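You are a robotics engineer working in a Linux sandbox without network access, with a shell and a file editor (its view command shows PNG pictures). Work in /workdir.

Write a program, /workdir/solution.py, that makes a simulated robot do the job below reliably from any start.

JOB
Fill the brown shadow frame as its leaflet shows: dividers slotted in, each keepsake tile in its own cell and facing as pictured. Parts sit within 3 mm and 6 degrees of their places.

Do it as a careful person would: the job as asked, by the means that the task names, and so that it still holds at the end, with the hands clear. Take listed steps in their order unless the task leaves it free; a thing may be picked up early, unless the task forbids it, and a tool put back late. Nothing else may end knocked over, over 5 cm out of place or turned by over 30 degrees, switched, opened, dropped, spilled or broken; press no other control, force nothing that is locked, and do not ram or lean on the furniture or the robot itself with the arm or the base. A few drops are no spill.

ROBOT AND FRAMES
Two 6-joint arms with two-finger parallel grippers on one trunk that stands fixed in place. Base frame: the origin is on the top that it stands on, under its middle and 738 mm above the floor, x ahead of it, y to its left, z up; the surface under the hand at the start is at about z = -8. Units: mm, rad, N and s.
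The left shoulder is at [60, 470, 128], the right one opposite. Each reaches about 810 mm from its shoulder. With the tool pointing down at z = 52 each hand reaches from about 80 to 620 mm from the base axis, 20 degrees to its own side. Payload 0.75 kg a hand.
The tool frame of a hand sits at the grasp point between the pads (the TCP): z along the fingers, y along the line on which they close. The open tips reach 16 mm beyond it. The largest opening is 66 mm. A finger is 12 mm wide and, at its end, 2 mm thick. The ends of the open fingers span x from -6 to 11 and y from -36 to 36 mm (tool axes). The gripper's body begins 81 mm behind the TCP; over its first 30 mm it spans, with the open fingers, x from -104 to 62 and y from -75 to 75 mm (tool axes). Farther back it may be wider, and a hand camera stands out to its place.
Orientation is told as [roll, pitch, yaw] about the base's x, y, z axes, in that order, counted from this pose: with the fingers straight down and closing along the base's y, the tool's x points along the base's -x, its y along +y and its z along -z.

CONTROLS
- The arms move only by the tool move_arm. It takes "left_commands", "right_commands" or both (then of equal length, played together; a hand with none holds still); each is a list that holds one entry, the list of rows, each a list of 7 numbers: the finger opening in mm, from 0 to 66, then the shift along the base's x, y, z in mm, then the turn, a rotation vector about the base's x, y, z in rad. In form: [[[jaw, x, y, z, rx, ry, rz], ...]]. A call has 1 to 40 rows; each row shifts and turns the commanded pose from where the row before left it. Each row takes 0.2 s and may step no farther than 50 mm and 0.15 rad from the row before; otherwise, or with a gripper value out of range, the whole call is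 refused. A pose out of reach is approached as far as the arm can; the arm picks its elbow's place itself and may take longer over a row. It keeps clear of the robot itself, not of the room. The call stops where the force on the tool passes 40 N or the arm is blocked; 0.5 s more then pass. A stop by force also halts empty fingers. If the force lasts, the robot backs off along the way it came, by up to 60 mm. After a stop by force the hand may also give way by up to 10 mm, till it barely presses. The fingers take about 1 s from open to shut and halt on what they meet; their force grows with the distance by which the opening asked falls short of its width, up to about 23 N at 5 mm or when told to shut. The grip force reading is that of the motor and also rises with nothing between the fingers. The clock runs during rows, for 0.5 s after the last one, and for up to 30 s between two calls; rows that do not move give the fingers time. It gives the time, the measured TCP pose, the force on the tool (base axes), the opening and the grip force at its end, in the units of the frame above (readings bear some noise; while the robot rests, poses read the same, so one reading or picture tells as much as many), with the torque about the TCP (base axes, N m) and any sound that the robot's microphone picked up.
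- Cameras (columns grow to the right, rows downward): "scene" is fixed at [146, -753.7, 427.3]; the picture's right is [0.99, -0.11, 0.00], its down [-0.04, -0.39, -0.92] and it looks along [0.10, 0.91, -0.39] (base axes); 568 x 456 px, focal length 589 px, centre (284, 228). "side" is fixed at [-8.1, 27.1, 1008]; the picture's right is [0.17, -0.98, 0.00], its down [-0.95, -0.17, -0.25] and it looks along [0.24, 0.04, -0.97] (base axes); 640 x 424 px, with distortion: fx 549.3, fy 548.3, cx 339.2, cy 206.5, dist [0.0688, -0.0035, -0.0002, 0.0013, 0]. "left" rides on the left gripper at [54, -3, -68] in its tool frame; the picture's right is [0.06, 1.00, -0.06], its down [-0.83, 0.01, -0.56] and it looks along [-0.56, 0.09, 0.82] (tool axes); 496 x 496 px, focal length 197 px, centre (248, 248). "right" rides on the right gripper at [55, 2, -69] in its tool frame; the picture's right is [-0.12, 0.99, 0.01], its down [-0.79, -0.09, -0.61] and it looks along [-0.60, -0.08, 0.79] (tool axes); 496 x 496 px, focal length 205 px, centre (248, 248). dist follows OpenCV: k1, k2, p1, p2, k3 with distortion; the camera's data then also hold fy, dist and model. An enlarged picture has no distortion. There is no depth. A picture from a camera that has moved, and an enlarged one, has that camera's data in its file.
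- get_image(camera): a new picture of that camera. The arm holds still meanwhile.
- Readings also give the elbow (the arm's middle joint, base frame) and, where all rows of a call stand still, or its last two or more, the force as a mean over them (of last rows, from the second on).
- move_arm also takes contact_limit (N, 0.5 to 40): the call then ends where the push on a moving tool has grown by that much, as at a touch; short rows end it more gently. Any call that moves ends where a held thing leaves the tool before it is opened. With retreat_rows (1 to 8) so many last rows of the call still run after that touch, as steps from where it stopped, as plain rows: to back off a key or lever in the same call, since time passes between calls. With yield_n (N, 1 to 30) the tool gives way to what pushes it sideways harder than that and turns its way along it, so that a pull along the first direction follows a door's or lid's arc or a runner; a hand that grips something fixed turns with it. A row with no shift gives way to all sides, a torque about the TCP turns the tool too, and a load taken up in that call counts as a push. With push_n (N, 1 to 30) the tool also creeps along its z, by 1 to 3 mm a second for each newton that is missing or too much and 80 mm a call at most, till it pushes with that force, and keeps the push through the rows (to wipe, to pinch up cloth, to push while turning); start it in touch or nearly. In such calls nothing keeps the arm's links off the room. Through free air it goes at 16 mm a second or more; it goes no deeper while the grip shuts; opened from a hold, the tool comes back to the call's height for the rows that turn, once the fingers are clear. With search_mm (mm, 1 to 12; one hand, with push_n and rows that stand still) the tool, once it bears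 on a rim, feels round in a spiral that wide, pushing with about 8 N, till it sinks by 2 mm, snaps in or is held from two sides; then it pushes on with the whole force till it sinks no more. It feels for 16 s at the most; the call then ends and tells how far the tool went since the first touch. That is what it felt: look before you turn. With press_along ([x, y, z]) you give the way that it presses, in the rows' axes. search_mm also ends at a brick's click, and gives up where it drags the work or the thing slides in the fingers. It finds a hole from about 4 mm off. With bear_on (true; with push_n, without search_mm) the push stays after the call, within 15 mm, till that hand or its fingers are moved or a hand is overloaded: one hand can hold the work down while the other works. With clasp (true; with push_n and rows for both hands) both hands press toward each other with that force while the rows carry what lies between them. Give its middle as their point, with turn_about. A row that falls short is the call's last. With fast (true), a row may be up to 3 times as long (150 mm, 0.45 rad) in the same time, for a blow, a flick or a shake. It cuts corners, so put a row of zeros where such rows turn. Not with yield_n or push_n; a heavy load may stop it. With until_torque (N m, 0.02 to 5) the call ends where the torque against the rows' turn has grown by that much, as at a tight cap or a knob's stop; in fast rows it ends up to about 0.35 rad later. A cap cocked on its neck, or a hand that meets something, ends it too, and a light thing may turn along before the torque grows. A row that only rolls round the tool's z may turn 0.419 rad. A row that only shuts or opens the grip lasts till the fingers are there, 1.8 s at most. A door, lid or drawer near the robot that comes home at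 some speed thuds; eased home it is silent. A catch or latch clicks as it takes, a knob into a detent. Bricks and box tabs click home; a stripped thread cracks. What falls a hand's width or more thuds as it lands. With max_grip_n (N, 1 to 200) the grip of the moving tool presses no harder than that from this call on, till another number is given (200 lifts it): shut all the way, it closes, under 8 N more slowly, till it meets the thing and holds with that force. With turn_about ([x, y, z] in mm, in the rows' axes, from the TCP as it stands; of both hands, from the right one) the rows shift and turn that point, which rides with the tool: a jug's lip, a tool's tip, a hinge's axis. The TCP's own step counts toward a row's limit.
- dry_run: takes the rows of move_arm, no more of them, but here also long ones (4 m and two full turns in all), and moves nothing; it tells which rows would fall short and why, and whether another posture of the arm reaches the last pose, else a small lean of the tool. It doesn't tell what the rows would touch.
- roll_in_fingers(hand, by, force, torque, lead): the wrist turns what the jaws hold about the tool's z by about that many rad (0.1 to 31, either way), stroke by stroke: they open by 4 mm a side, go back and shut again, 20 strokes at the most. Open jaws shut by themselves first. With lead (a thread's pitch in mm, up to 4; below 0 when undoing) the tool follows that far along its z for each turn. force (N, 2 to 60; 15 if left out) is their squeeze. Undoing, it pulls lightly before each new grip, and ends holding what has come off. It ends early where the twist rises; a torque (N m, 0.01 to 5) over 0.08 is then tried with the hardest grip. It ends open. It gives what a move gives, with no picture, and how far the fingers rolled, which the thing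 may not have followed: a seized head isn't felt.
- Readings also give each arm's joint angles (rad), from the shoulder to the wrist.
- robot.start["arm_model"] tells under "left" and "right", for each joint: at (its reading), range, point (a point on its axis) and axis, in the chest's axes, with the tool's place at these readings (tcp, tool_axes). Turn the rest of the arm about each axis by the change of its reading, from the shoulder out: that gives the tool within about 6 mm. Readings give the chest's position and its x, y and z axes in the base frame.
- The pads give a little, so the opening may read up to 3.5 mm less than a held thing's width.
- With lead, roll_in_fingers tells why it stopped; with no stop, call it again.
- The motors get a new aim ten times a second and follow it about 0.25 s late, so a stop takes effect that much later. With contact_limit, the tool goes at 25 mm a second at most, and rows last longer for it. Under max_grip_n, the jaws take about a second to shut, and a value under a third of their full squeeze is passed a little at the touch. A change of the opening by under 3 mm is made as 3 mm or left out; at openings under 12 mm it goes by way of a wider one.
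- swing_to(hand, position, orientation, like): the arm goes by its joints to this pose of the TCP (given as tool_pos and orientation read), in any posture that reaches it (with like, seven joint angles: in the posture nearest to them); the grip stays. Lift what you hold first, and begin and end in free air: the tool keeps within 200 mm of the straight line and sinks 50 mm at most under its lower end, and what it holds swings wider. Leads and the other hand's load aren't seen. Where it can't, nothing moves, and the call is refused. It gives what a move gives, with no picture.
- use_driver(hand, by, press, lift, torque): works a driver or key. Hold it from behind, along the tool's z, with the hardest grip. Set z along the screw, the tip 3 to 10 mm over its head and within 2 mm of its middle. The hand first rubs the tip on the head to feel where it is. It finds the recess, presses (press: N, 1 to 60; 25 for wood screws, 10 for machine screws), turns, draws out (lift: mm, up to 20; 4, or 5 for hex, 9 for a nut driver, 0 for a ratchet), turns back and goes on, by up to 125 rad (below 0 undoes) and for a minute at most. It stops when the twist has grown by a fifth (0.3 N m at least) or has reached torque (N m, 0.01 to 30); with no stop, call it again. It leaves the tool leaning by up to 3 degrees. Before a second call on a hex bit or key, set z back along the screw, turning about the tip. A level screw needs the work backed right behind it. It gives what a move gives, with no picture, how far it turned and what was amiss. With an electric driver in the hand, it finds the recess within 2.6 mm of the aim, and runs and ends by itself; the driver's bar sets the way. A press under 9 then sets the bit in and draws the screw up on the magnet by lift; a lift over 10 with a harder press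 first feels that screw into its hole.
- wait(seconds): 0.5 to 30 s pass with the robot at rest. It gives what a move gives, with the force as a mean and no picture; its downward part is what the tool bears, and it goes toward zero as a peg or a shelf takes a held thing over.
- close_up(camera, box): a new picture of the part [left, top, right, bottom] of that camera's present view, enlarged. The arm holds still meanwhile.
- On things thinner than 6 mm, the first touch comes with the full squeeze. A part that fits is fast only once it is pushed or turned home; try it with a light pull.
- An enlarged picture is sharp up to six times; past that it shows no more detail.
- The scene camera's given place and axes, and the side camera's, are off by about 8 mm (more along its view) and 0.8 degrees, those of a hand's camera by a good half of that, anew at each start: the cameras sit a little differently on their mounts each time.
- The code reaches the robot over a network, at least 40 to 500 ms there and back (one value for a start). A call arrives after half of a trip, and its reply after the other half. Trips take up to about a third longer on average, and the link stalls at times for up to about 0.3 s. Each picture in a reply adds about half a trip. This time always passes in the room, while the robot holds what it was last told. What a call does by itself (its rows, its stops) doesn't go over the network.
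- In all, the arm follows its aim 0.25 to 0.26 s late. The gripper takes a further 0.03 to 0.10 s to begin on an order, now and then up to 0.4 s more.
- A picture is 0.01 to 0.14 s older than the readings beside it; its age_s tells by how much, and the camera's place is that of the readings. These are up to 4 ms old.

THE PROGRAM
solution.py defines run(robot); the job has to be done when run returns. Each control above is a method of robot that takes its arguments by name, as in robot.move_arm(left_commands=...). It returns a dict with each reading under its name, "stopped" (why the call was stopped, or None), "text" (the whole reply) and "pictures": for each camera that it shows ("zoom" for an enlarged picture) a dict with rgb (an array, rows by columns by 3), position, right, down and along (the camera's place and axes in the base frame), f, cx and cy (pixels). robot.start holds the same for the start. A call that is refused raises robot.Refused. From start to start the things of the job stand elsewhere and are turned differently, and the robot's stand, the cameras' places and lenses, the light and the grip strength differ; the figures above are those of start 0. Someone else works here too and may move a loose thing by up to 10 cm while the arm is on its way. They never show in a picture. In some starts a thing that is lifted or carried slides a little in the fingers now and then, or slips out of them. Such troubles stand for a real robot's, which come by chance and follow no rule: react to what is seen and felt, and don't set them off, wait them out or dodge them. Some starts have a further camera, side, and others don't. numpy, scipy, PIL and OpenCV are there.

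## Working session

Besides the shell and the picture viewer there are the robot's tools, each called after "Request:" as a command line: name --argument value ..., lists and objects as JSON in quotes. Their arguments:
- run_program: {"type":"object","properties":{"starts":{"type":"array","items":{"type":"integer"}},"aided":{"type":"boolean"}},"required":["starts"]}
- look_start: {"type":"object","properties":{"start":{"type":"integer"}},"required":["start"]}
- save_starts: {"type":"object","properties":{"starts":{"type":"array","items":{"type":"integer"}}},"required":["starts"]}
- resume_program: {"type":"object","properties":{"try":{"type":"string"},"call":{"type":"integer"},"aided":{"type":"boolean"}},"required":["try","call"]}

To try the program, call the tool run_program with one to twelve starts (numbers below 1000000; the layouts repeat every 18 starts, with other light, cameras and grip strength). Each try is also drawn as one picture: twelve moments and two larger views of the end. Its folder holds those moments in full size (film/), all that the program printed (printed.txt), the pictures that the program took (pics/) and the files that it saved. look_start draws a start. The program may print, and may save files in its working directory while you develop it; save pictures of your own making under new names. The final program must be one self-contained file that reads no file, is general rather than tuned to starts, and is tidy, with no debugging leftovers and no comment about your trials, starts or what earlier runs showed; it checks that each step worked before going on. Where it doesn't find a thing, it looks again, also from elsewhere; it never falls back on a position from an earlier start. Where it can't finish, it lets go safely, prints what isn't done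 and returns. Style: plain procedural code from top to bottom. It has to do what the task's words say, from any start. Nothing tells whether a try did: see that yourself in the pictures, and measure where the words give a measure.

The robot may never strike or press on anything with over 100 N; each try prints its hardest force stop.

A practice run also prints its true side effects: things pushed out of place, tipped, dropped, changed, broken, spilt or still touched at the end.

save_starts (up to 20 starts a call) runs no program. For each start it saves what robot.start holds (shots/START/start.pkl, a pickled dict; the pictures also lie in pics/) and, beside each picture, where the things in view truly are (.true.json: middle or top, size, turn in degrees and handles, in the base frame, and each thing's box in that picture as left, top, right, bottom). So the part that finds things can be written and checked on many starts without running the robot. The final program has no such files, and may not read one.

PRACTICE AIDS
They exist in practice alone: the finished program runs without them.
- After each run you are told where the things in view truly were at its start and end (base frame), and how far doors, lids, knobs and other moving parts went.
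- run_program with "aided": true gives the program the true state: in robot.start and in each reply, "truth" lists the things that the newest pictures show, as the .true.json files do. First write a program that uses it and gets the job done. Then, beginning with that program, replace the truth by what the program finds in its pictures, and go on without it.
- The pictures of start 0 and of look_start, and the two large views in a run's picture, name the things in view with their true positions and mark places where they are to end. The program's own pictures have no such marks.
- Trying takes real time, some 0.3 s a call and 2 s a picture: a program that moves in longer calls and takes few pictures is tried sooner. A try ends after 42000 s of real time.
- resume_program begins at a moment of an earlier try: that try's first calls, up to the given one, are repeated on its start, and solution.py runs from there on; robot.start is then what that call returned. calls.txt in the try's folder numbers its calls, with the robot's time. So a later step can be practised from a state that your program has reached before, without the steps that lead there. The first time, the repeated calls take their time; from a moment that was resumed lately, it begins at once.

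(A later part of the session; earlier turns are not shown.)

```bash
cd /workdir && cat runs/018_start*/log.txt
```

```text
[1.  1.4 0.6 0.5] [ 0.2 -0.4  0.7] [-0.2  0.  -0.1] [-0.4 -0.1  0.5] [-0.3  0.   0.4]
[1.4 1.4 1.1 1.  0.6 0.3] [0.1 0.3 0.1] [ 0.5  0.2 -0.5] [ 0.2  0.5 -0.4] [-0.3  0.1 -1.3]
[0.7 0.6 0.7 1.4 0.9 0.7 0.8 0.6 0.5] [ 1.2 -0.3  0.9] [ 0.1 -0.1  0.1] [-0.4  0.  -0.1] [ 0.3 -0.2  0.8]
[1.5 0.8 0.4] [ 0.8 -0.5 -0.3] [ 0.6 -0.6  0.1] [ 0.4 -0.3 -0.1] [-0.6 -0.4  0.2]
[3.7 1.6 1.  0.8 0.5] [-0.1 -0.5  0. ] [-0.7 -0.5 -0.2] [-0.9 -0.5 -1. ] [-0.  -0.5  0.2]
[0.9 0.8 0.3] [-0.3  0.2 -0.1] [-0.1  0.3 -0.1] [ 0.3  0.3 -0.2] [-0.1 -0.4 -0.9]
[0.1] [-0.  -0.4  0.9] [ 0.2 -0.5 -0.1] [ 0.5 -0.2  0.3] [-0.1 -0.3  0.5]
[2.2 0.9 1.2 0.5] [-0.6 -0.1 -0.6] [ 0.1 -0.2  0.5] [-0.6 -0.2 -1.1] [-1.2 -0.  -0.3]
[1.  1.  0.7 1.1 0.6 0.3] [-0.7 -0.2  0.7] [-0.7 -0.4  0.1] [-0.1 -0.3 -0.2] [ 0.1 -0.3 -0.1]
[0.5] [0.1 0.4 0.5] [-0.1  0.4  0.1] [-0.9  0.3  0.2] [ 0.1  0.4 -0.3]
[ -7.16   2.22 -10.5   17.81   2.73 -18.66] [0.94 1.94 4.11 2.15 4.56 3.43] [0.43 0.37 0.5  0.14 0.11 0.15] [0.72 1.03 0.55 0.22 0.17 0.22]
[1.9 0.8 0.8 2.2 1.  0.9 0.6 0.9 0.4] [ 0.4 -0.1 -1.1] [ 0.4  0.1 -0.3] [-0.   0.1  0.4] [ 0.9 -0.3  0.3]
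[0.6 0.6 0.6] [-0.1 -0.1  0.2] [-0.2 -0.1  1.3] [-0.3 -0.   1. ] [-0.  -0.2  0.2]
[2.2 2.6 1.2 1.1 1.9 0.6 1.5 1.1 0.7 1.2] [ 0.1  0.3 -0.1] [ 0.2 -0.1  0.4] [-0.1  0.3  0.8] [-0.4  0.4  2.2]
[0.8 0.5] [ 0.1 -0.6 -0.7] [-0.  -0.4  0.2] [ 0.1 -0.8  0.1] [ 0.2 -0.7 -0.7]
[2.3 1.7 0.2] [ 0.5 -0.2 -0.3] [ 0.8 -0.4  0.4] [ 0.6 -0.3 -0.4] [ 0.1 -0.1  1.6]
[1.5 1.6 1.9 0.4 0.2] [-0.4 -0.1 -0.1] [-0.6  0.2  0.1] [-0.2 -0.2  0.1] [-0.2 -0.   0.9]
[1.5 0.7 1.  0.4] [ 0.2 -0.2  2.1] [-0.  -0.2  2.7] [-0.3  0.2  2.7] [-0.3  0.1  1.2]
[1.  2.  1.6 0.7 1.4 0.4] [-0.2 -0.3  0.4] [-0.  -0.4  1.1] [ 0.4 -1.  -0.4] [ 0.2 -0.8 -0.6]
[1.5 1.3 0.6 1.2 0.5 0.3 1.3 2.3 0.1] [ 0.2 -0.4  0. ] [-0.6  0.2  1.7] [-0.9  0.5  1.2] [-0.9  0.5  1.6]
[1.  1.5 0.7 1.  0.7 0.3] [ 0.5 -0.1  0.3] [0.  0.3 0.5] [ 0.1 -0.1  0.8] [0.5 0.  0.2]
[  0.19  16.32 -37.31  -0.59  22.18 -12.37] [1.03 2.33 5.88 1.96 5.27 2.99] [0.56 0.66 1.37 0.17 0.12 0.14] [0.91 0.69 2.2  0.14 0.27 0.18]
```

```bash
cd /workdir && ls . src dev runs | head -120 && wc -l src/* dev/*.py && cat src/10_geometry.py src/20_arm.py
```

```text
.:
build.py
dev
m.py
mont.py
pics
runs
shots
solution.py
src
start0
tr.py
v

dev:
__pycache__
a1.py
a2.py
a3.py
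a4.py
a5.py
a6.py
a7.py
a8.py
head.py
k0.py
load.py
p1.py
shapefit.py
t_common.py
t_e1.py
t_e2.py
t_e3.py
t_e4.py
t_survey.py
v0.py
w1.py
w2.py
w3.py
w4.py
w5.py

runs:
003_start0
004_start0
005_start1
005_start17
006_start17
007_start17
008_start17
009_start36
009_start37
009_start38
010_start1
010_start9
011_start1
011_start3
011_start9
012_start27
012_start45
012_start9
013_start27
013_start45
013_start9
014_start1
015_start1
016_start1
016_start9
017_start1
017_start9
018_start1
018_start9

src:
10_geometry.py
20_arm.py
30_shapes.py
40_vision.py
50_calib.py
60_moves.py
70_grips.py
75_handling.py
   79 src/10_geometry.py
  182 src/20_arm.py
  113 src/30_shapes.py
  223 src/40_vision.py
   76 src/50_calib.py
   48 src/60_moves.py
   68 src/70_grips.py
  105 src/75_handling.py
   15 dev/a1.py
    8 dev/a2.py
   10 dev/a3.py
   38 dev/a4.py
   22 dev/a5.py
   45 dev/a6.py
   31 dev/a7.py
   11 dev/a8.py
   24 dev/head.py
   55 dev/k0.py
   30 dev/load.py
   10 dev/p1.py
   22 dev/shapefit.py
   14 dev/t_common.py
   44 dev/t_e1.py
   26 dev/t_e2.py
   15 dev/t_e3.py
   14 dev/t_e4.py
   17 dev/t_survey.py
  116 dev/v0.py
   17 dev/w1.py
   15 dev/w2.py
   13 dev/w3.py
   16 dev/w4.py
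    4 dev/w5.py
 1526 total
"""Fill the shadow frame as its leaflet shows.

The hand cameras find the frame, and each arm is calibrated on it. The leaflet is read, then the long dividers, the
short dividers and the tiles go in. Every part is measured by fitting a model of its edges to pictures: before it is
gripped, in the fingers, over its seat and after it is let go. Units: mm, rad, N.
"""
import itertools

import cv2
import numpy as np
from scipy.optimize import least_squares
from scipy.spatial.transform import Rotation

# ---------------------------------------------------------------- geometry

DOWN = np.diag([-1.0, 1.0, -1.0])
inv = np.linalg.inv
norm = np.linalg.norm


def rot(vector):
    return cv2.Rodrigues(np.asarray(vector, float))[0]


def rotvec(matrix):
    return Rotation.from_matrix(matrix).as_rotvec()


def pose(turn, place):
    result = np.eye(4)
    result[:3, :3] = turn
    result[:3, 3] = place
    return result


def shift(x, y, z):
    return pose(np.eye(3), (x, y, z))


def spin(x, y, z):
    return pose(rot((x, y, z)), (0, 0, 0))


def apply(transform, points):
    return np.asarray(points, float) @ transform[:3, :3].T + transform[:3, 3]


def difference(goal, now):
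    """The shift and the turn that lead from one pose to another."""
    return np.r_[goal[:3, 3] - now[:3, 3], rotvec(goal[:3, :3] @ now[:3, :3].T)]


def nudged(transform, step, pivot):
    turn = rot(step[3:6])
    return pose(turn, pivot - turn @ pivot + step[:3]) @ transform


def yaw_of(transform):
    return np.arctan2(transform[1, 0], transform[0, 0])


def lean_of(transform):
    return np.arccos(np.clip(transform[2, 2], -1, 1))


def wrapped(angle):
    return (angle + np.pi) % (2 * np.pi) - np.pi


def unit(vector):
    return vector / (norm(vector, axis=-1, keepdims=True) + 1e-12)


def grid(*axes):
    return np.array(list(itertools.product(*axes)), float)


def pointing_down(x, y, z, yaw):
    return pose(rot((0, 0, yaw)) @ DOWN, (x, y, z))
# ---------------------------------------------------------------- arms

JOINTS = [0, 1, 3, 4, 5, 6]
OPEN, WALL_Y = 66.0, 582.0
SLACK = np.array([0.004, 0.011, 0.008, 0.003, 0.003, 0.006])


def camera_pose(picture):
    axes = np.c_[picture["right"], picture["down"], picture["along"]]
    return pose(Rotation.from_matrix(axes).as_matrix(), picture["position"])


def make_arm(robot, name):
    """All that is known of one arm. "q" are its joints as read, "aim" as commanded; read plus "offset" is true."""
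    start = robot.start
    model = start["arm_model"][name]
    chest = pose(Rotation.from_matrix(np.transpose(start["chest axes"])).as_matrix(), start["chest position"])
    home = chest @ pose(Rotation.from_matrix(np.transpose(model["tool_axes"])).as_matrix(), model["tcp"])
    lens = start["pictures"].get(name) or robot.get_image(camera=name)["pictures"][name]
    arm = dict(robot=robot, name=name, side=1 if name == "left" else -1, home=home, lens=lens,
               zero=np.array(model["at"])[JOINTS], range=np.array(model["range"])[JOINTS],
               points=apply(chest, model["point"])[JOINTS], axes=unit(np.array(model["axis"])[JOINTS] @ chest[:3, :3].T),
               told_mount=inv(home) @ camera_pose(lens), offset=np.zeros(6), sag=np.zeros(6), jaw=OPEN)
    arm["mount"] = arm["told_mount"]
    take_reading(arm, start)
    arm["aim"], arm["command"] = arm["q"], forward(arm, arm["q"])[0]
    return arm


def forward(arm, q):
    """The tool's pose at these joint angles, and its Jacobian."""
    chain = np.eye(4)
    points, axes = np.zeros((2, 6, 3))
    for j, (point, axis) in enumerate(zip(arm["points"], arm["axes"])):
        points[j], axes[j] = apply(chain, point), chain[:3, :3] @ axis
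        turn = rot(axis * (q[j] - arm["zero"][j]))
        chain = chain @ pose(turn, point - turn @ point)
    tool = chain @ arm["home"]
    return tool, np.c_[np.cross(axes, tool[:3, 3] - points), axes].T


def inverse(arm, goal, q):
    for _ in range(25):
        tool, jacobian = forward(arm, q)
        step = np.linalg.lstsq(jacobian, difference(goal, tool), rcond=None)[0]
        q = q + step * min(1, 0.4 / (np.abs(step).max() + 1e-12))
        if np.abs(step).max() < 1e-6:
            break
    return q


def elbow_room(arm, q):
    """How far the elbow stays from the outer side of the left arm's base plate, where the wall may begin."""
    return WALL_Y - arm["points"][0, 1] - (25 - 300 * np.sin(q[1])) * np.sin(q[0]) - 25 * abs(np.cos(q[0]))


def joints_for(arm, goal):
    """The read joint angles that truly bring the tool to a pose, or None where that is not comfortably in reach."""
    out = apply(goal, (0, 0, -200)) - arm["points"][1]
    q = np.array([np.arctan2(out[1], out[0]) * arm["axes"][0, 2], 0.1, 1.6, 0.0, 1.44, 0.0])
    q[5] = wrapped(yaw_of(goal) - yaw_of(forward(arm, q)[0])) * np.sign(forward(arm, q)[1][5, 5])
    q = wrapped(inverse(arm, goal, q))
    reached = np.abs(difference(goal, forward(arm, q)[0])).max() < 1e-3 and q[2] > 0.5 and q[4] > 0.2
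    q = q - arm["offset"]
    inside = np.all(q > arm["range"][:, 0] + 0.1) and np.all(q < arm["range"][:, 1] - 0.1)
    return q if reached and inside and elbow_room(arm, q) > 0 else None


def tool_pose(arm):
    return forward(arm, arm["q"] + arm["offset"])[0]


def take_reading(arm, reply):
    name = arm["name"]
    turn = Rotation.from_euler("xyz", reply[name + "_orientation"]).as_matrix() @ DOWN
    arm["q"] = inverse(arm, pose(turn, reply[name + "_tool_pos"]), np.array(reply[name + "_joint angles"])[JOINTS])
    arm["opening"] = reply[name + "_opening"]
    arm["force"] = np.array(reply[name + "_force"])


def rows_through(arm, aims):
    """The rows that lead through these joint angles, and the pose they end at. The robot rounds rows, so this does too."""
    rows, command = [], arm["command"]
    for q in aims:
        step = difference(forward(arm, q)[0], command)
        step = np.r_[step[:3].round(1), step[3:].round(4)]
        rows.append([float(arm["jaw"])] + step.tolist())
        command = nudged(command, step, command[:3, 3])
    return {arm["name"] + "_commands": [rows]}, command


def send(arm, aims, **options):
    """Command a list of joint angles. Tells whether all of them were played."""
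    for first in range(0, len(aims), 40):
        part = aims[first:first + 40]
        rows, command = rows_through(arm, part)
        if np.abs(part[-1] - arm["aim"]).max() > 0.15 and "would fall short" in arm["robot"].dry_run(**rows)["text"]:
            log("DRY", arm["robot"].dry_run(**rows)["text"][:300])  # DEV
            return False
        reply = arm["robot"].move_arm(**rows, **options)
        take_reading(arm, reply)
        arm["aim"], arm["command"] = part[-1], command
        if "heard" in reply["text"]: log("HEARD", reply["text"].split("heard")[1][:60])  # DEV
        if reply["stopped"] or "out of reach" in reply["text"]:
            log("STOP", reply["stopped"], [l for l in reply["text"].split("\n") if "out of reach" in l])  # DEV
            arm["aim"], arm["command"] = arm["q"], forward(arm, arm["q"])[0]
            return False
    return True


def line_of_joints(arm, q_from, q_to, pace):
    """Joint angles, one set a row, that carry the tool along a straight line and ease in and out."""
    a, b = (forward(arm, q + arm["offset"])[0] for q in (q_from, q_to))
    marks = [forward(arm, q)[0] for q in np.linspace(q_from, q_to, 9)]
    turn = 8 * max(norm(difference(v, u)[3:]) for u, v in zip(marks, marks[1:]))
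    speeds = np.r_[0.4, np.ones(int(max(norm(b[:3, 3] - a[:3, 3]) / pace, turn / 0.12))), 0.6, 0.3, 0.1]
    line = []
    for part in np.cumsum(speeds) / speeds.sum():
        q = q_from + (q_to - q_from) * part + arm["offset"]
        goal = pose(forward(arm, q)[0][:3, :3], a[:3, 3] + (b[:3, 3] - a[:3, 3]) * part)
        line.append(inverse(arm, goal, q) - arm["offset"])
    return line


def aims_along(arm, q_to, pace):
    """Aims for a straight way: each joint is led by its sag, and by its friction's slack in the way that it turns."""
    line = np.array([arm["q"]] + line_of_joints(arm, arm["q"], q_to, pace))
    ways = np.clip((line[1:] - line[np.maximum(np.arange(len(line) - 1) - 3, 0)]) / 0.004, -1, 1)
    return list(line[1:] + arm["sag"] + ways * SLACK), ways[-1]


def glide(arm, goal, pace=30):
    """Move straight to a pose through free air."""
    q_to = joints_for(arm, goal)
    if q_to is None:
        return False
    aims, ways = aims_along(arm, q_to, pace)
    done = send(arm, aims + aims[-1:])
    arm["sag"] += done * 0.7 * np.abs(ways) * np.clip(q_to - arm["q"], -0.03, 0.03)
    return done


def descent(arm, goal, drop):
    """The joint angles at a pose and a drop above it, and the way that each joint last turns on coming down."""
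    q_to, q_up = (inverse(arm, shift(0, 0, z) @ goal, arm["q"] + arm["offset"]) - arm["offset"] for z in (0, drop))
    return q_to, q_up, np.where(q_to - q_up > -2e-4 * drop, 1, -1)


def lower(arm, goal, shake=0.0):
    """Go on down to a pose just below; shake (rad) rocks the arm meanwhile, to work a part loose that sticks."""
    q_to, _, ways = descent(arm, goal, 8)
    count = int(norm(difference(goal, tool_pose(arm))[:3]) / 2.5) + 2
    aims = list(np.linspace(arm["aim"], q_to + arm["sag"] + ways * SLACK, count + 1)[1:])
    for k in range(16 * (shake > 0)):
        rocking = np.sin(k * np.array([0.9, 0, 0, 1.3, 1.7, 0.7])) * (SLACK + shake * np.array([0.5, 0, 0, 0.5, 1.5, 2]))
        aims.append(q_to + arm["sag"] + ways * SLACK * (0, 1, 1, 0, 0, 0) + rocking)
    return send(arm, aims + [aims[count - 1]])


def settle(arm, goal, points, within, tries):
    """Bring points that ride with the tool to where they are with the tool at its goal, sideways and in height.

    The hand comes down in the same way each time, so that friction leaves the same miss, which is learnt.
    """
    q_to, q_up, ways = descent(arm, goal, 8)
    for n in range(tries):
        rise, _ = aims_along(arm, q_up, 30)
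        back = q_up + arm["sag"] - ways * (SLACK + 0.003)
        down = q_up + np.outer((0, 0.3, 0.6, 0.8, 0.93, 1, 1), q_to - q_up) + arm["sag"] + ways * SLACK
        if not send(arm, rise[:-2] + [back, back] + list(down)):
            return False
        miss = np.abs(apply(tool_pose(arm), points) - apply(goal, points))
        STEPS.append((arm["name"], n, q_to - arm["q"], d6(tool_pose(arm), goal), miss.max(0)))  # DEV
        if norm(miss[:, :2], axis=1).max() < within[0] and miss[:, 2].max() < within[1]:
            return True
        arm["sag"] += max(0.35, 0.85 / (n + 1) ** 0.6) * np.clip(q_to - arm["q"], -0.03, 0.03)
    return False


def set_jaw(arm, opening, **options):
    arm["jaw"] = float(np.clip(opening, 0, OPEN))
    return send(arm, [arm["aim"]] * 2, **options)
```

```bash
cd /workdir && cat src/30_shapes.py src/40_vision.py
```

```text
# ---------------------------------------------------------------- shapes
# A shape is a list of prisms. Sizes are those of a kit whose frame is 184 mm long; the kit's scale is measured.

TABLE, WALNUT, LINING, BIRCH, OAK = (135, 152, 162), (135, 92, 62), (205, 188, 150), (225, 212, 185), (170, 130, 80)
FINGER, PAPER = (22, 28, 32), (225, 225, 215)


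def rectangle(x0, x1, y0, y1):
    return np.array([[x0, y0], [x1, y0], [x1, y1], [x0, y1]], float)


def arc(x, y, radius, first=0.0, last=2 * np.pi, count=20):
    angles = np.linspace(first, last, count, endpoint=False)
    return np.c_[x + radius * np.cos(angles), y + radius * np.sin(angles)]


def prism(loops, low, high, cap, side=None, frame=np.eye(4), pitch=1.5):
    """Outlines drawn out along z. "edges" holds points on its edges, each with the edge's direction."""
    start, end, before = (np.vstack([np.roll(loop, k, 0) for loop in loops]) for k in (0, -1, 1))
    sharp = (unit(end - start) * unit(start - before)).sum(1) < 0.7
    lines = [(np.r_[a, z], np.r_[b, z]) for a, b in zip(start, end) for z in (low, high) if z == high or high - low > 1]
    lines += [(np.r_[a, low], np.r_[a, high]) for a in start[sharp] if high - low > 1]
    edges = []
    for a, b in lines:
        count = max(2, int(norm(b - a) / pitch + 0.37))
        edges += [np.r_[a + (b - a) * (k + 0.5) / count, unit(b - a)] for k in range(count)]
    return {"from": start, "to": end, "z": (low, high), "cap": cap, "side": side or cap, "frame": frame,
            "edges": np.c_[apply(frame, np.array(edges)[:, :3]), np.array(edges)[:, 3:] @ frame[:3, :3].T]}


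FILM = 1e-5
ON_EDGE = spin(np.pi / 2, 0, 0)
HALF_TURN = spin(0, 0, np.pi)
RIM, FLOOR, GROOVE_X, GROOVE_Y = 26.6, 5.1, 28.5, 22.5
HALF_LENGTH, DIVIDER_HEIGHT, STAND_HEIGHT = {"long": 86.4, "short": 68.4}, 21.9, 8.0
BASE_HEIGHT = 12.0
BASE_COLOURS = {"spool": (55, 135, 120), "heart": (70, 120, 50), "truck": (185, 145, 30), "star": (42, 68, 118),
                "photo": (200, 130, 125)}
TILE_HEIGHTS = {"spool": 41.0, "heart": 34.0, "truck": 35.5, "star": 34.0, "photo": 34.0}


def frame_shape():
    x, y, steps = 84.2, 66.2, ((-2.2, 0), (-2.2, 2.8), (2.2, 2.8), (2.2, 0))
    half = [(-x, -y)] + [(g + a, -y - b) for g in (-GROOVE_X, GROOVE_X) for a, b in steps]
    half += [(x, -y)] + [(x + b, g + a) for g in (-GROOVE_Y, GROOVE_Y) for a, b in steps]
    inside = np.vstack([half, np.negative(half)])
    return [prism([rectangle(-91.85, 91.85, -73.87, 73.87), inside], 0, RIM, WALNUT, pitch=2.0),
            prism([inside], FLOOR, FLOOR + FILM, LINING, pitch=2.0)]


def divider_shape(kind):
    """A long divider is notched from above, a short one from below."""
    end, notch, top = HALF_LENGTH[kind], GROOVE_X if kind == "long" else GROOVE_Y, DIVIDER_HEIGHT
    steps = ((2.1, top), (2.1, top / 2), (-2.1, top / 2), (-2.1, top))
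    outline = np.array([(-end, top), (-end, 0), (end, 0), (end, top)] + [(g + a, z) for g in (notch, -notch) for a, z in steps])
    return [prism([outline if kind == "long" else outline * (1, -1) + (0, top)], -1.5, 1.5, BIRCH, frame=ON_EDGE)]


def stand_shape():
    blocks = [rectangle(x - 8, x + 8, y + k - 3.3, y + k + 3.3) for x, y, k in grid((-55, 55), (-60, -20, 20, 60), (-5.5, 5.5))]
    return [prism([rectangle(-70, 70, -80, 80)], 0, STAND_HEIGHT, OAK), prism(blocks, STAND_HEIGHT, 16, OAK, pitch=5.0)]


def tile_shape(kind):
    low, top = BASE_HEIGHT, TILE_HEIGHTS[kind]
    shape = [prism([rectangle(-26.2, 26.2, -20.2, 20.2)], 0, low, BASE_COLOURS[kind])]
    if kind == "spool":
        shape += [prism([arc(0, 0, 11)], z, z + 3.2, (200, 160, 120)) for z in (low, top - 3.2)]
        shape += [prism([arc(0, 0, 9.9)], low + 3.2, top - 3.2, (140, 45, 50))]
    elif kind == "heart":
        lobe = arc(7.5, 5.8, 7.85, -0.8, 3.0, 11)
        shape += [prism([np.vstack([(0, -12.4), lobe, (0, 7.3), lobe[::-1] * (-1, 1)])], low, top, (185, 60, 60))]
    elif kind == "star":
        points = arc(0, 0, 1, 0.5 * np.pi, 2.5 * np.pi, 10) * np.array([16.4, 9.75] * 5)[:, None]
        shape += [prism([points - (0, 1.45)], low, top, (205, 165, 60))]
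    elif kind == "photo":
        shape += [prism([rectangle(-16.85, 16.85, -12.85, 12.85)], low, top, (215, 215, 210), (190, 145, 105)),
                  prism([rectangle(-15.7, 15.7, -11.7, 11.7)], top, top + FILM, (80, 80, 80))]
    else:
        shape += [prism([rectangle(-21.8, 21.8, -8.65, 8.65)], 17, 26.6, (50, 65, 100)),
                  prism([rectangle(-9.7, 6.8, -8.65, 8.65)], 26.6, top, (50, 65, 100)),
                  prism([rectangle(8.9, 20.4, -7.2, 7.2)], 26.6, 26.6 + FILM, (40, 40, 42)),
                  prism([arc(x, low + 5.9, 5.9, count=10) for x in (-13.6, 13.6)], -9.6, 9.6, (30, 30, 30), frame=ON_EDGE)]
    return shape


PAD_X, TIP_Z = 3.7, 16.0


def finger_points(opening, side, back):
    """A finger's inner front, outer front and inner rear corner, so far back from its tip, in the tool's frame."""
    inner, front = opening / 2 - 0.1 + 0.1 * back, PAD_X + 5 + 0.195 * back
    return np.array([(front, side * inner, TIP_Z - back), (front, side * (inner + 1.7 + 0.34 * back), TIP_Z - back),
                     (PAD_X - 5 - 0.365 * back, side * inner, TIP_Z - back)])


def fingers_shape(opening):
    shape = []
    for side, other in itertools.product((-1, 1), (1, 2)):
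        tip, root = finger_points(opening, side, 0), finger_points(opening, side, 30)
        u, v = unit(tip[other] - tip[0]), unit(root[0] - tip[0])
        face = pose(np.c_[u, v, np.cross(u, v)], tip[0])
        outline = apply(inv(face), [tip[0], tip[other], root[other], root[0]])[:, :2]
        shape.append(prism([outline], 0, FILM, FINGER, frame=face, pitch=1.0))
    return shape


SHAPES = {"frame": frame_shape(), "stand": stand_shape(), **{kind: divider_shape(kind) for kind in HALF_LENGTH},
          **{kind: tile_shape(kind) for kind in BASE_COLOURS}}


def make_thing(kind, where, scale):
    return dict(kind=kind, shape=SHAPES[kind], pose=where, scale=scale)
# ---------------------------------------------------------------- pictures and model fitting
# A view is a picture with its camera's pose; a thing is a shape with a pose and a scale.


def make_view(picture, camera):
    rgb = np.asarray(picture["rgb"], np.float32)
    return dict(f=picture["f"], centre=np.array([picture["cx"], picture["cy"]]) - 0.5, pose=camera,
                image=cv2.GaussianBlur(rgb, (0, 0), 0.8), clear=np.ones(rgb.shape[:2], np.uint8))


def pixels(view, points):
    local = apply(inv(view["pose"]), points)
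    return view["centre"] + view["f"] * local[..., :2] / np.maximum(local[..., 2:], 1.0)


def rays(view, uv):
    local = np.concatenate([(uv - view["centre"]) / view["f"], np.ones_like(uv[..., :1])], -1)
    return unit(local @ view["pose"][:3, :3].T)


def sample(image, uv, border=cv2.BORDER_REPLICATE):
    return cv2.remap(image, np.clip(uv, -9, 9999).astype(np.float32), None, cv2.INTER_LINEAR, borderMode=border)


def is_clear(view, uv):
    """Which of these pixels lie in the picture and are not hidden by the fingers."""
    padded = np.pad(view["clear"][3:-3, 3:-3], 3)
    u, v = (np.clip(uv[..., k], 0, padded.shape[1 - k] - 1).round().astype(int) for k in (0, 1))
    return padded[v, u] > 0


def tones(rgb):
    """Brightness and two opponent colours on a log scale: differences don't change with exposure or colour cast."""
    r, g, b = np.moveaxis(np.log(np.asarray(rgb, np.float32) + 25), -1, 0)
    return np.stack([(r + g + b) / 6, (r - b) * 0.707, (2 * g - r - b) * 0.408], -1)


def plane_picture(view, plane, xs, ys):
    """What the view shows on a grid in a plane (rows follow ys), and where that is visible."""
    x, y = np.meshgrid(xs, ys)
    uv = pixels(view, apply(plane, np.stack([x, y, 0 * x], -1)))
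    return sample(view["image"], uv), is_clear(view, uv)


def placement(thing):
    return thing["pose"] @ np.diag([thing["scale"]] * 3 + [1])


def corners(thing):
    points = [apply(p["frame"], np.c_[p["from"], np.full(len(p["from"]), z)]) for p in thing["shape"] for z in p["z"]]
    return apply(placement(thing), np.vstack(points))


def cast(things, eye, directions):
    """Distance and expected colour along rays from the eye; where no thing is met, the table's colour."""
    depth = np.full(len(directions), np.inf)
    colour = np.tile(np.array(TABLE, float), (len(directions), 1))
    for thing, part in ((thing, part) for thing in things for part in thing["shape"]):
        local = inv(placement(thing) @ part["frame"])
        origin, ways = apply(local, eye), directions @ local[:3, :3].T + 1e-12
        low = (np.r_[part["from"].min(0), part["z"][0]] - origin) / ways
        high = (np.r_[part["from"].max(0), part["z"][1]] - origin) / ways
        near = np.flatnonzero(np.minimum(low, high).max(1) <= np.maximum(low, high).min(1))
        if not len(near):
            continue
        way, side, start = ways[near], part["to"] - part["from"], part["from"] - origin[:2]
        cross = way[:, :1] * side[:, 1] - way[:, 1:2] * side[:, 0] + 1e-15
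        far = (start[:, 0] * side[:, 1] - start[:, 1] * side[:, 0]) / cross
        along = (start[:, 0] * way[:, 1:2] - start[:, 1] * way[:, :1]) / cross
        crossed, z = (along >= 0) & (along < 1), origin[2] + far * way[:, 2:]
        to_side = np.where(crossed & (far > 0) & (z >= part["z"][0]) & (z <= part["z"][1]), far, np.inf)
        to_cap = np.minimum(low[near, 2], high[near, 2])
        on_cap = ((crossed & (far > to_cap[:, None])).sum(1) % 2 == 1) & (to_cap > 0)
        met = side[to_side.argmin(1)]
        normal = np.where(on_cap[:, None], (0, 0, 1), unit(np.c_[met[:, 1], -met[:, 0], np.zeros(len(met))]))
        upward = -np.sign((normal * way).sum(1)) * (normal @ unit(local[:3, 2]))
        shade = np.where(on_cap[:, None], part["cap"], part["side"]) * (0.55 + 0.45 * np.clip(upward, 0, 1))[:, None]
        distance = np.where(on_cap, to_cap, to_side.min(1))
        first = distance < depth[near]
        depth[near[first]], colour[near[first]] = distance[first], shade[first]
    return depth, colour


def visible_edges(view, thing, others):
    """Points on the thing's edges that the view shows, their normals in the picture and the tone step expected there."""
    edges = np.vstack([part["edges"] for part in thing["shape"]])
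    points, ways = apply(placement(thing), edges[:, :3]), edges[:, 3:] @ thing["pose"][:3, :3].T
    eye, uv = view["pose"][:3, 3], pixels(view, points)
    along, distance = pixels(view, points + 0.1 * ways) - uv, norm(points - eye, axis=1)
    kept = np.flatnonzero(is_clear(view, uv) & (norm(along, axis=1) * distance > 0.025 * view["f"]))
    normals = unit(along[kept])[:, ::-1] * (-1, 1)
    beside = np.vstack([uv[kept] + normals * k for k in (-1.2, -0.02, 0.02, 1.2)])
    depth, colour = cast([thing] + list(others), eye, rays(view, beside))
    depth, tone = depth.reshape(4, len(kept)), tones(colour).reshape(4, len(kept), 3)
    steps = np.diff(tone, axis=0)
    sizes = norm(steps, axis=2)
    good = (depth[1:3].max(0) > distance[kept] - 0.3) & (sizes[1] > 0.05) & (sizes[0] + sizes[2] < 0.05)
    view["kept"] = kept[good]  # DEV
    return points[kept[good]], normals[good], steps[1][good]


def edge_candidates(view, uv, normals, expected, reach):
    """Edges in the picture along each normal: their offsets, and how well each agrees with the expected step."""
    offsets = np.arange(-reach - 2, reach + 3)
    line, across = uv[:, None] + normals[:, None] * offsets[:, None], normals[:, None, ::-1] * (-1, 1)
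    rgb = sum(sample(view["image"], line + across * k) for k in (-1.5, 0, 1.5)) / 3
    tone = tones(rgb)
    step = (tone[:, 2:] - tone[:, :-2])[:, 1:-1]
    size = norm(step, axis=2)
    agreement = np.clip((unit(step) * unit(expected)[:, None]).sum(2), 0, 1) ** 2 * size ** 2 / (size ** 2 + 0.05 ** 2)
    slope = norm(rgb[:, 2:] - rgb[:, :-2], axis=2)
    a, b, c = slope[:, :-2], slope[:, 1:-1], slope[:, 2:]
    peak = (b > a) & (b >= c)
    return offsets[2:-2] + peak * 0.5 * (a - c) / np.minimum(a - 2 * b + c, -1e-6), agreement * peak


def edge_terms(view, thing, others, spread):
    """Edge points, how their pixels move per mm, and the candidates found for them."""
    points, normals, expected = visible_edges(view, thing, others)
    if len(points) < 4:
        return None
    uv = pixels(view, points)
    rates = np.stack([((pixels(view, points + 0.01 * e) - uv) * normals).sum(1) / 0.01 for e in np.eye(3)], 1)
    return (points, rates) + edge_candidates(view, uv, normals, expected, int(3 * spread) + 2)


def fit(views, thing, others, doubt, spread=8.0, axes=None):
    """Move a thing till its edges lie on those in the views.

    doubt says how far it may be off: three shifts and three turns, about the given axes or else its own.
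    The result's "score" is the share of its visible edges that were found.
    """
    thing = dict(thing, score=0.0, count=0)
    axes = np.eye(4) if axes is None else inv(thing["pose"]) @ axes
    prior, total = np.diag(1 / np.square(doubt)), np.zeros(6)
    for spread in np.geomspace(spread, 0.8, int(2.5 * np.log(spread)) + 2):
        terms = [term for term in (edge_terms(view, thing, others, spread) for view in views) if term]
        if not terms:
            return dict(thing, score=0.0, count=0)
        points, rates, offsets, agreement = (np.vstack(column) for column in zip(*terms))
        turn, pivot = (thing["pose"] @ axes)[:3, :3], (thing["pose"] @ axes)[:3, 3]
        jacobian, step = np.c_[rates @ turn, np.cross(points - pivot, rates) @ turn], np.zeros(6)
        for _ in range(8):
            pull = agreement * np.exp(-0.5 * ((offsets - (jacobian @ step)[:, None]) / spread) ** 2)
            found = pull.sum(1)
            aim, weight = (pull * offsets).sum(1) / (found + 1e-9), found / (found + 0.15) / (2 * spread) ** 2
            information = jacobian.T @ (jacobian * weight[:, None]) + prior
            step = np.linalg.solve(information, jacobian.T @ (weight * aim) - prior @ total)
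        total += step
        thing.update(pose=nudged(thing["pose"], np.r_[turn @ step[:3], turn @ step[3:]], pivot),
                     score=float(np.mean(found > 0.12)), count=len(found), spread=np.sqrt(np.diag(inv(information))))
    return thing


def match(views, thing, others, motions, width):
    """How well the thing's edges meet steps about width mm wide in the views, after each of several motions."""
    total, count = np.zeros(len(motions)), 0
    for view in views:
        points, normals, expected = visible_edges(view, thing, others)
        points, normals, expected = (a[::len(a) // 250 + 1] for a in (points, normals, expected))
        if len(points) < 4:
            continue
        size = max(1.2, width * view["f"] / norm(points.mean(0) - view["pose"][:3, 3]))
        tone = tones(cv2.GaussianBlur(view["image"], (0, 0), size / 2))
        uv = pixels(view, points @ np.swapaxes(motions[:, :3, :3], 1, 2) + motions[:, None, :3, 3])
        step = sample(tone, uv + size * normals) - sample(tone, uv - size * normals)
        likeness = (step * unit(expected)).sum(2) / (norm(step, axis=2) + 0.3 * norm(expected, axis=1))
        total += (likeness * np.abs(likeness) * is_clear(view, uv)).sum(1)
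        count += len(points)
    return total / max(count, 1)


def search(views, thing, others, reach, turn, width):
    """The thing, shifted and turned over the table to where it matches the views best."""
    centre, radius = thing["pose"][:3, 3], norm(corners(thing) - thing["pose"][:3, 3], axis=1).max()
    xs = np.linspace(-reach, reach, 2 * int(reach / width) + 1)
    turns = np.linspace(-turn, turn, 2 * int(np.ceil(0.6 * turn * radius / width)) + 1)
    motions = np.array([nudged(np.eye(4), np.r_[x, y, 0, 0, 0, a], centre) for x, y, a in grid(xs, xs, turns)])
    return dict(thing, pose=motions[match(views, thing, others, motions, width).argmax()] @ thing["pose"])


def locate(views, thing, others, doubt, reach, turn, axes=None):
    """Fit a thing from where it is expected and from the best place nearby; the better fit counts."""
    width = max(0.7, reach / 9)
    spread = np.clip(1.5 * width * views[0]["f"] / norm(thing["pose"][:3, 3] - views[0]["pose"][:3, 3]), 3, 14)
    fits = [fit(views, search(views, thing, others, reach, turn, width), others, doubt, spread, axes)]
    if fits[0]["score"] < 0.93:
        fits.append(fit(views, thing, others, doubt, max(spread, 6), axes))
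        fits.append(fit(views, search(views, fits[0], others, 6, 0.02, 1.0), others, doubt, 5, axes))
    return max(fits, key=lambda found: found["score"])


def look(arm, points=None, margin=12):
    """A picture from the arm's camera, enlarged round the given points, with the fingers marked as not clear."""
    lens = arm["lens"]
    size = np.array(lens["rgb"].shape[1::-1])
    middle, half = size / 2, size / 2
    if points is not None:
        whole = dict(f=lens["f"], centre=np.array([lens["cx"], lens["cy"]]), pose=tool_pose(arm) @ arm["mount"])
        uv = np.clip(pixels(whole, points), 0, size)
        half = size * np.clip(((np.ptp(uv, axis=0) / 2 + margin) / size).max(), 1 / 12, 0.5)
        middle = np.clip((uv.min(0) + uv.max(0)) / 2, half, size - half)
    box = np.r_[middle - half, middle + half].round().astype(int).tolist()
    picture = arm["robot"].close_up(camera=arm["name"], box=box)["pictures"]["zoom"]
    arm["q"] = inverse(arm, camera_pose(picture) @ inv(arm["told_mount"]), arm["q"])
    view = dict(make_view(picture, tool_pose(arm) @ arm["mount"]), q=arm["q"], arm=arm["name"])
    for side in (-1, 1):
        blade = np.vstack([finger_points(arm["opening"], side, back) for back in (0, 75)])
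        knuckle = grid((-25, 19), side * (arm["opening"] / 2 + np.array([8, 150])), (-60, -29))
        for block in (blade, knuckle):
            hull = cv2.convexHull(pixels(view, apply(tool_pose(arm), block)).astype(np.int32))
            cv2.fillConvexPoly(view["clear"], hull, 0)
            cv2.polylines(view["clear"], [hull], True, 0, int(view["f"] / 60) + 6)
    keep_view(view, picture)  # DEV
    return view


def facing(arm, eye, target, yaw):
    """The tool pose that puts the camera at eye and has the target in the clear part of its picture."""
    turn = rot((0, 0, yaw)) @ DOWN
    now, wanted = turn @ unit(np.array([-0.13, 0, 1])), unit(np.subtract(target, eye))
    turn = rot(unit(np.cross(now, wanted)) * np.arccos(np.clip(now @ wanted, -1, 1))) @ turn
    return pose(turn, eye - turn @ arm["mount"][:3, 3])
```

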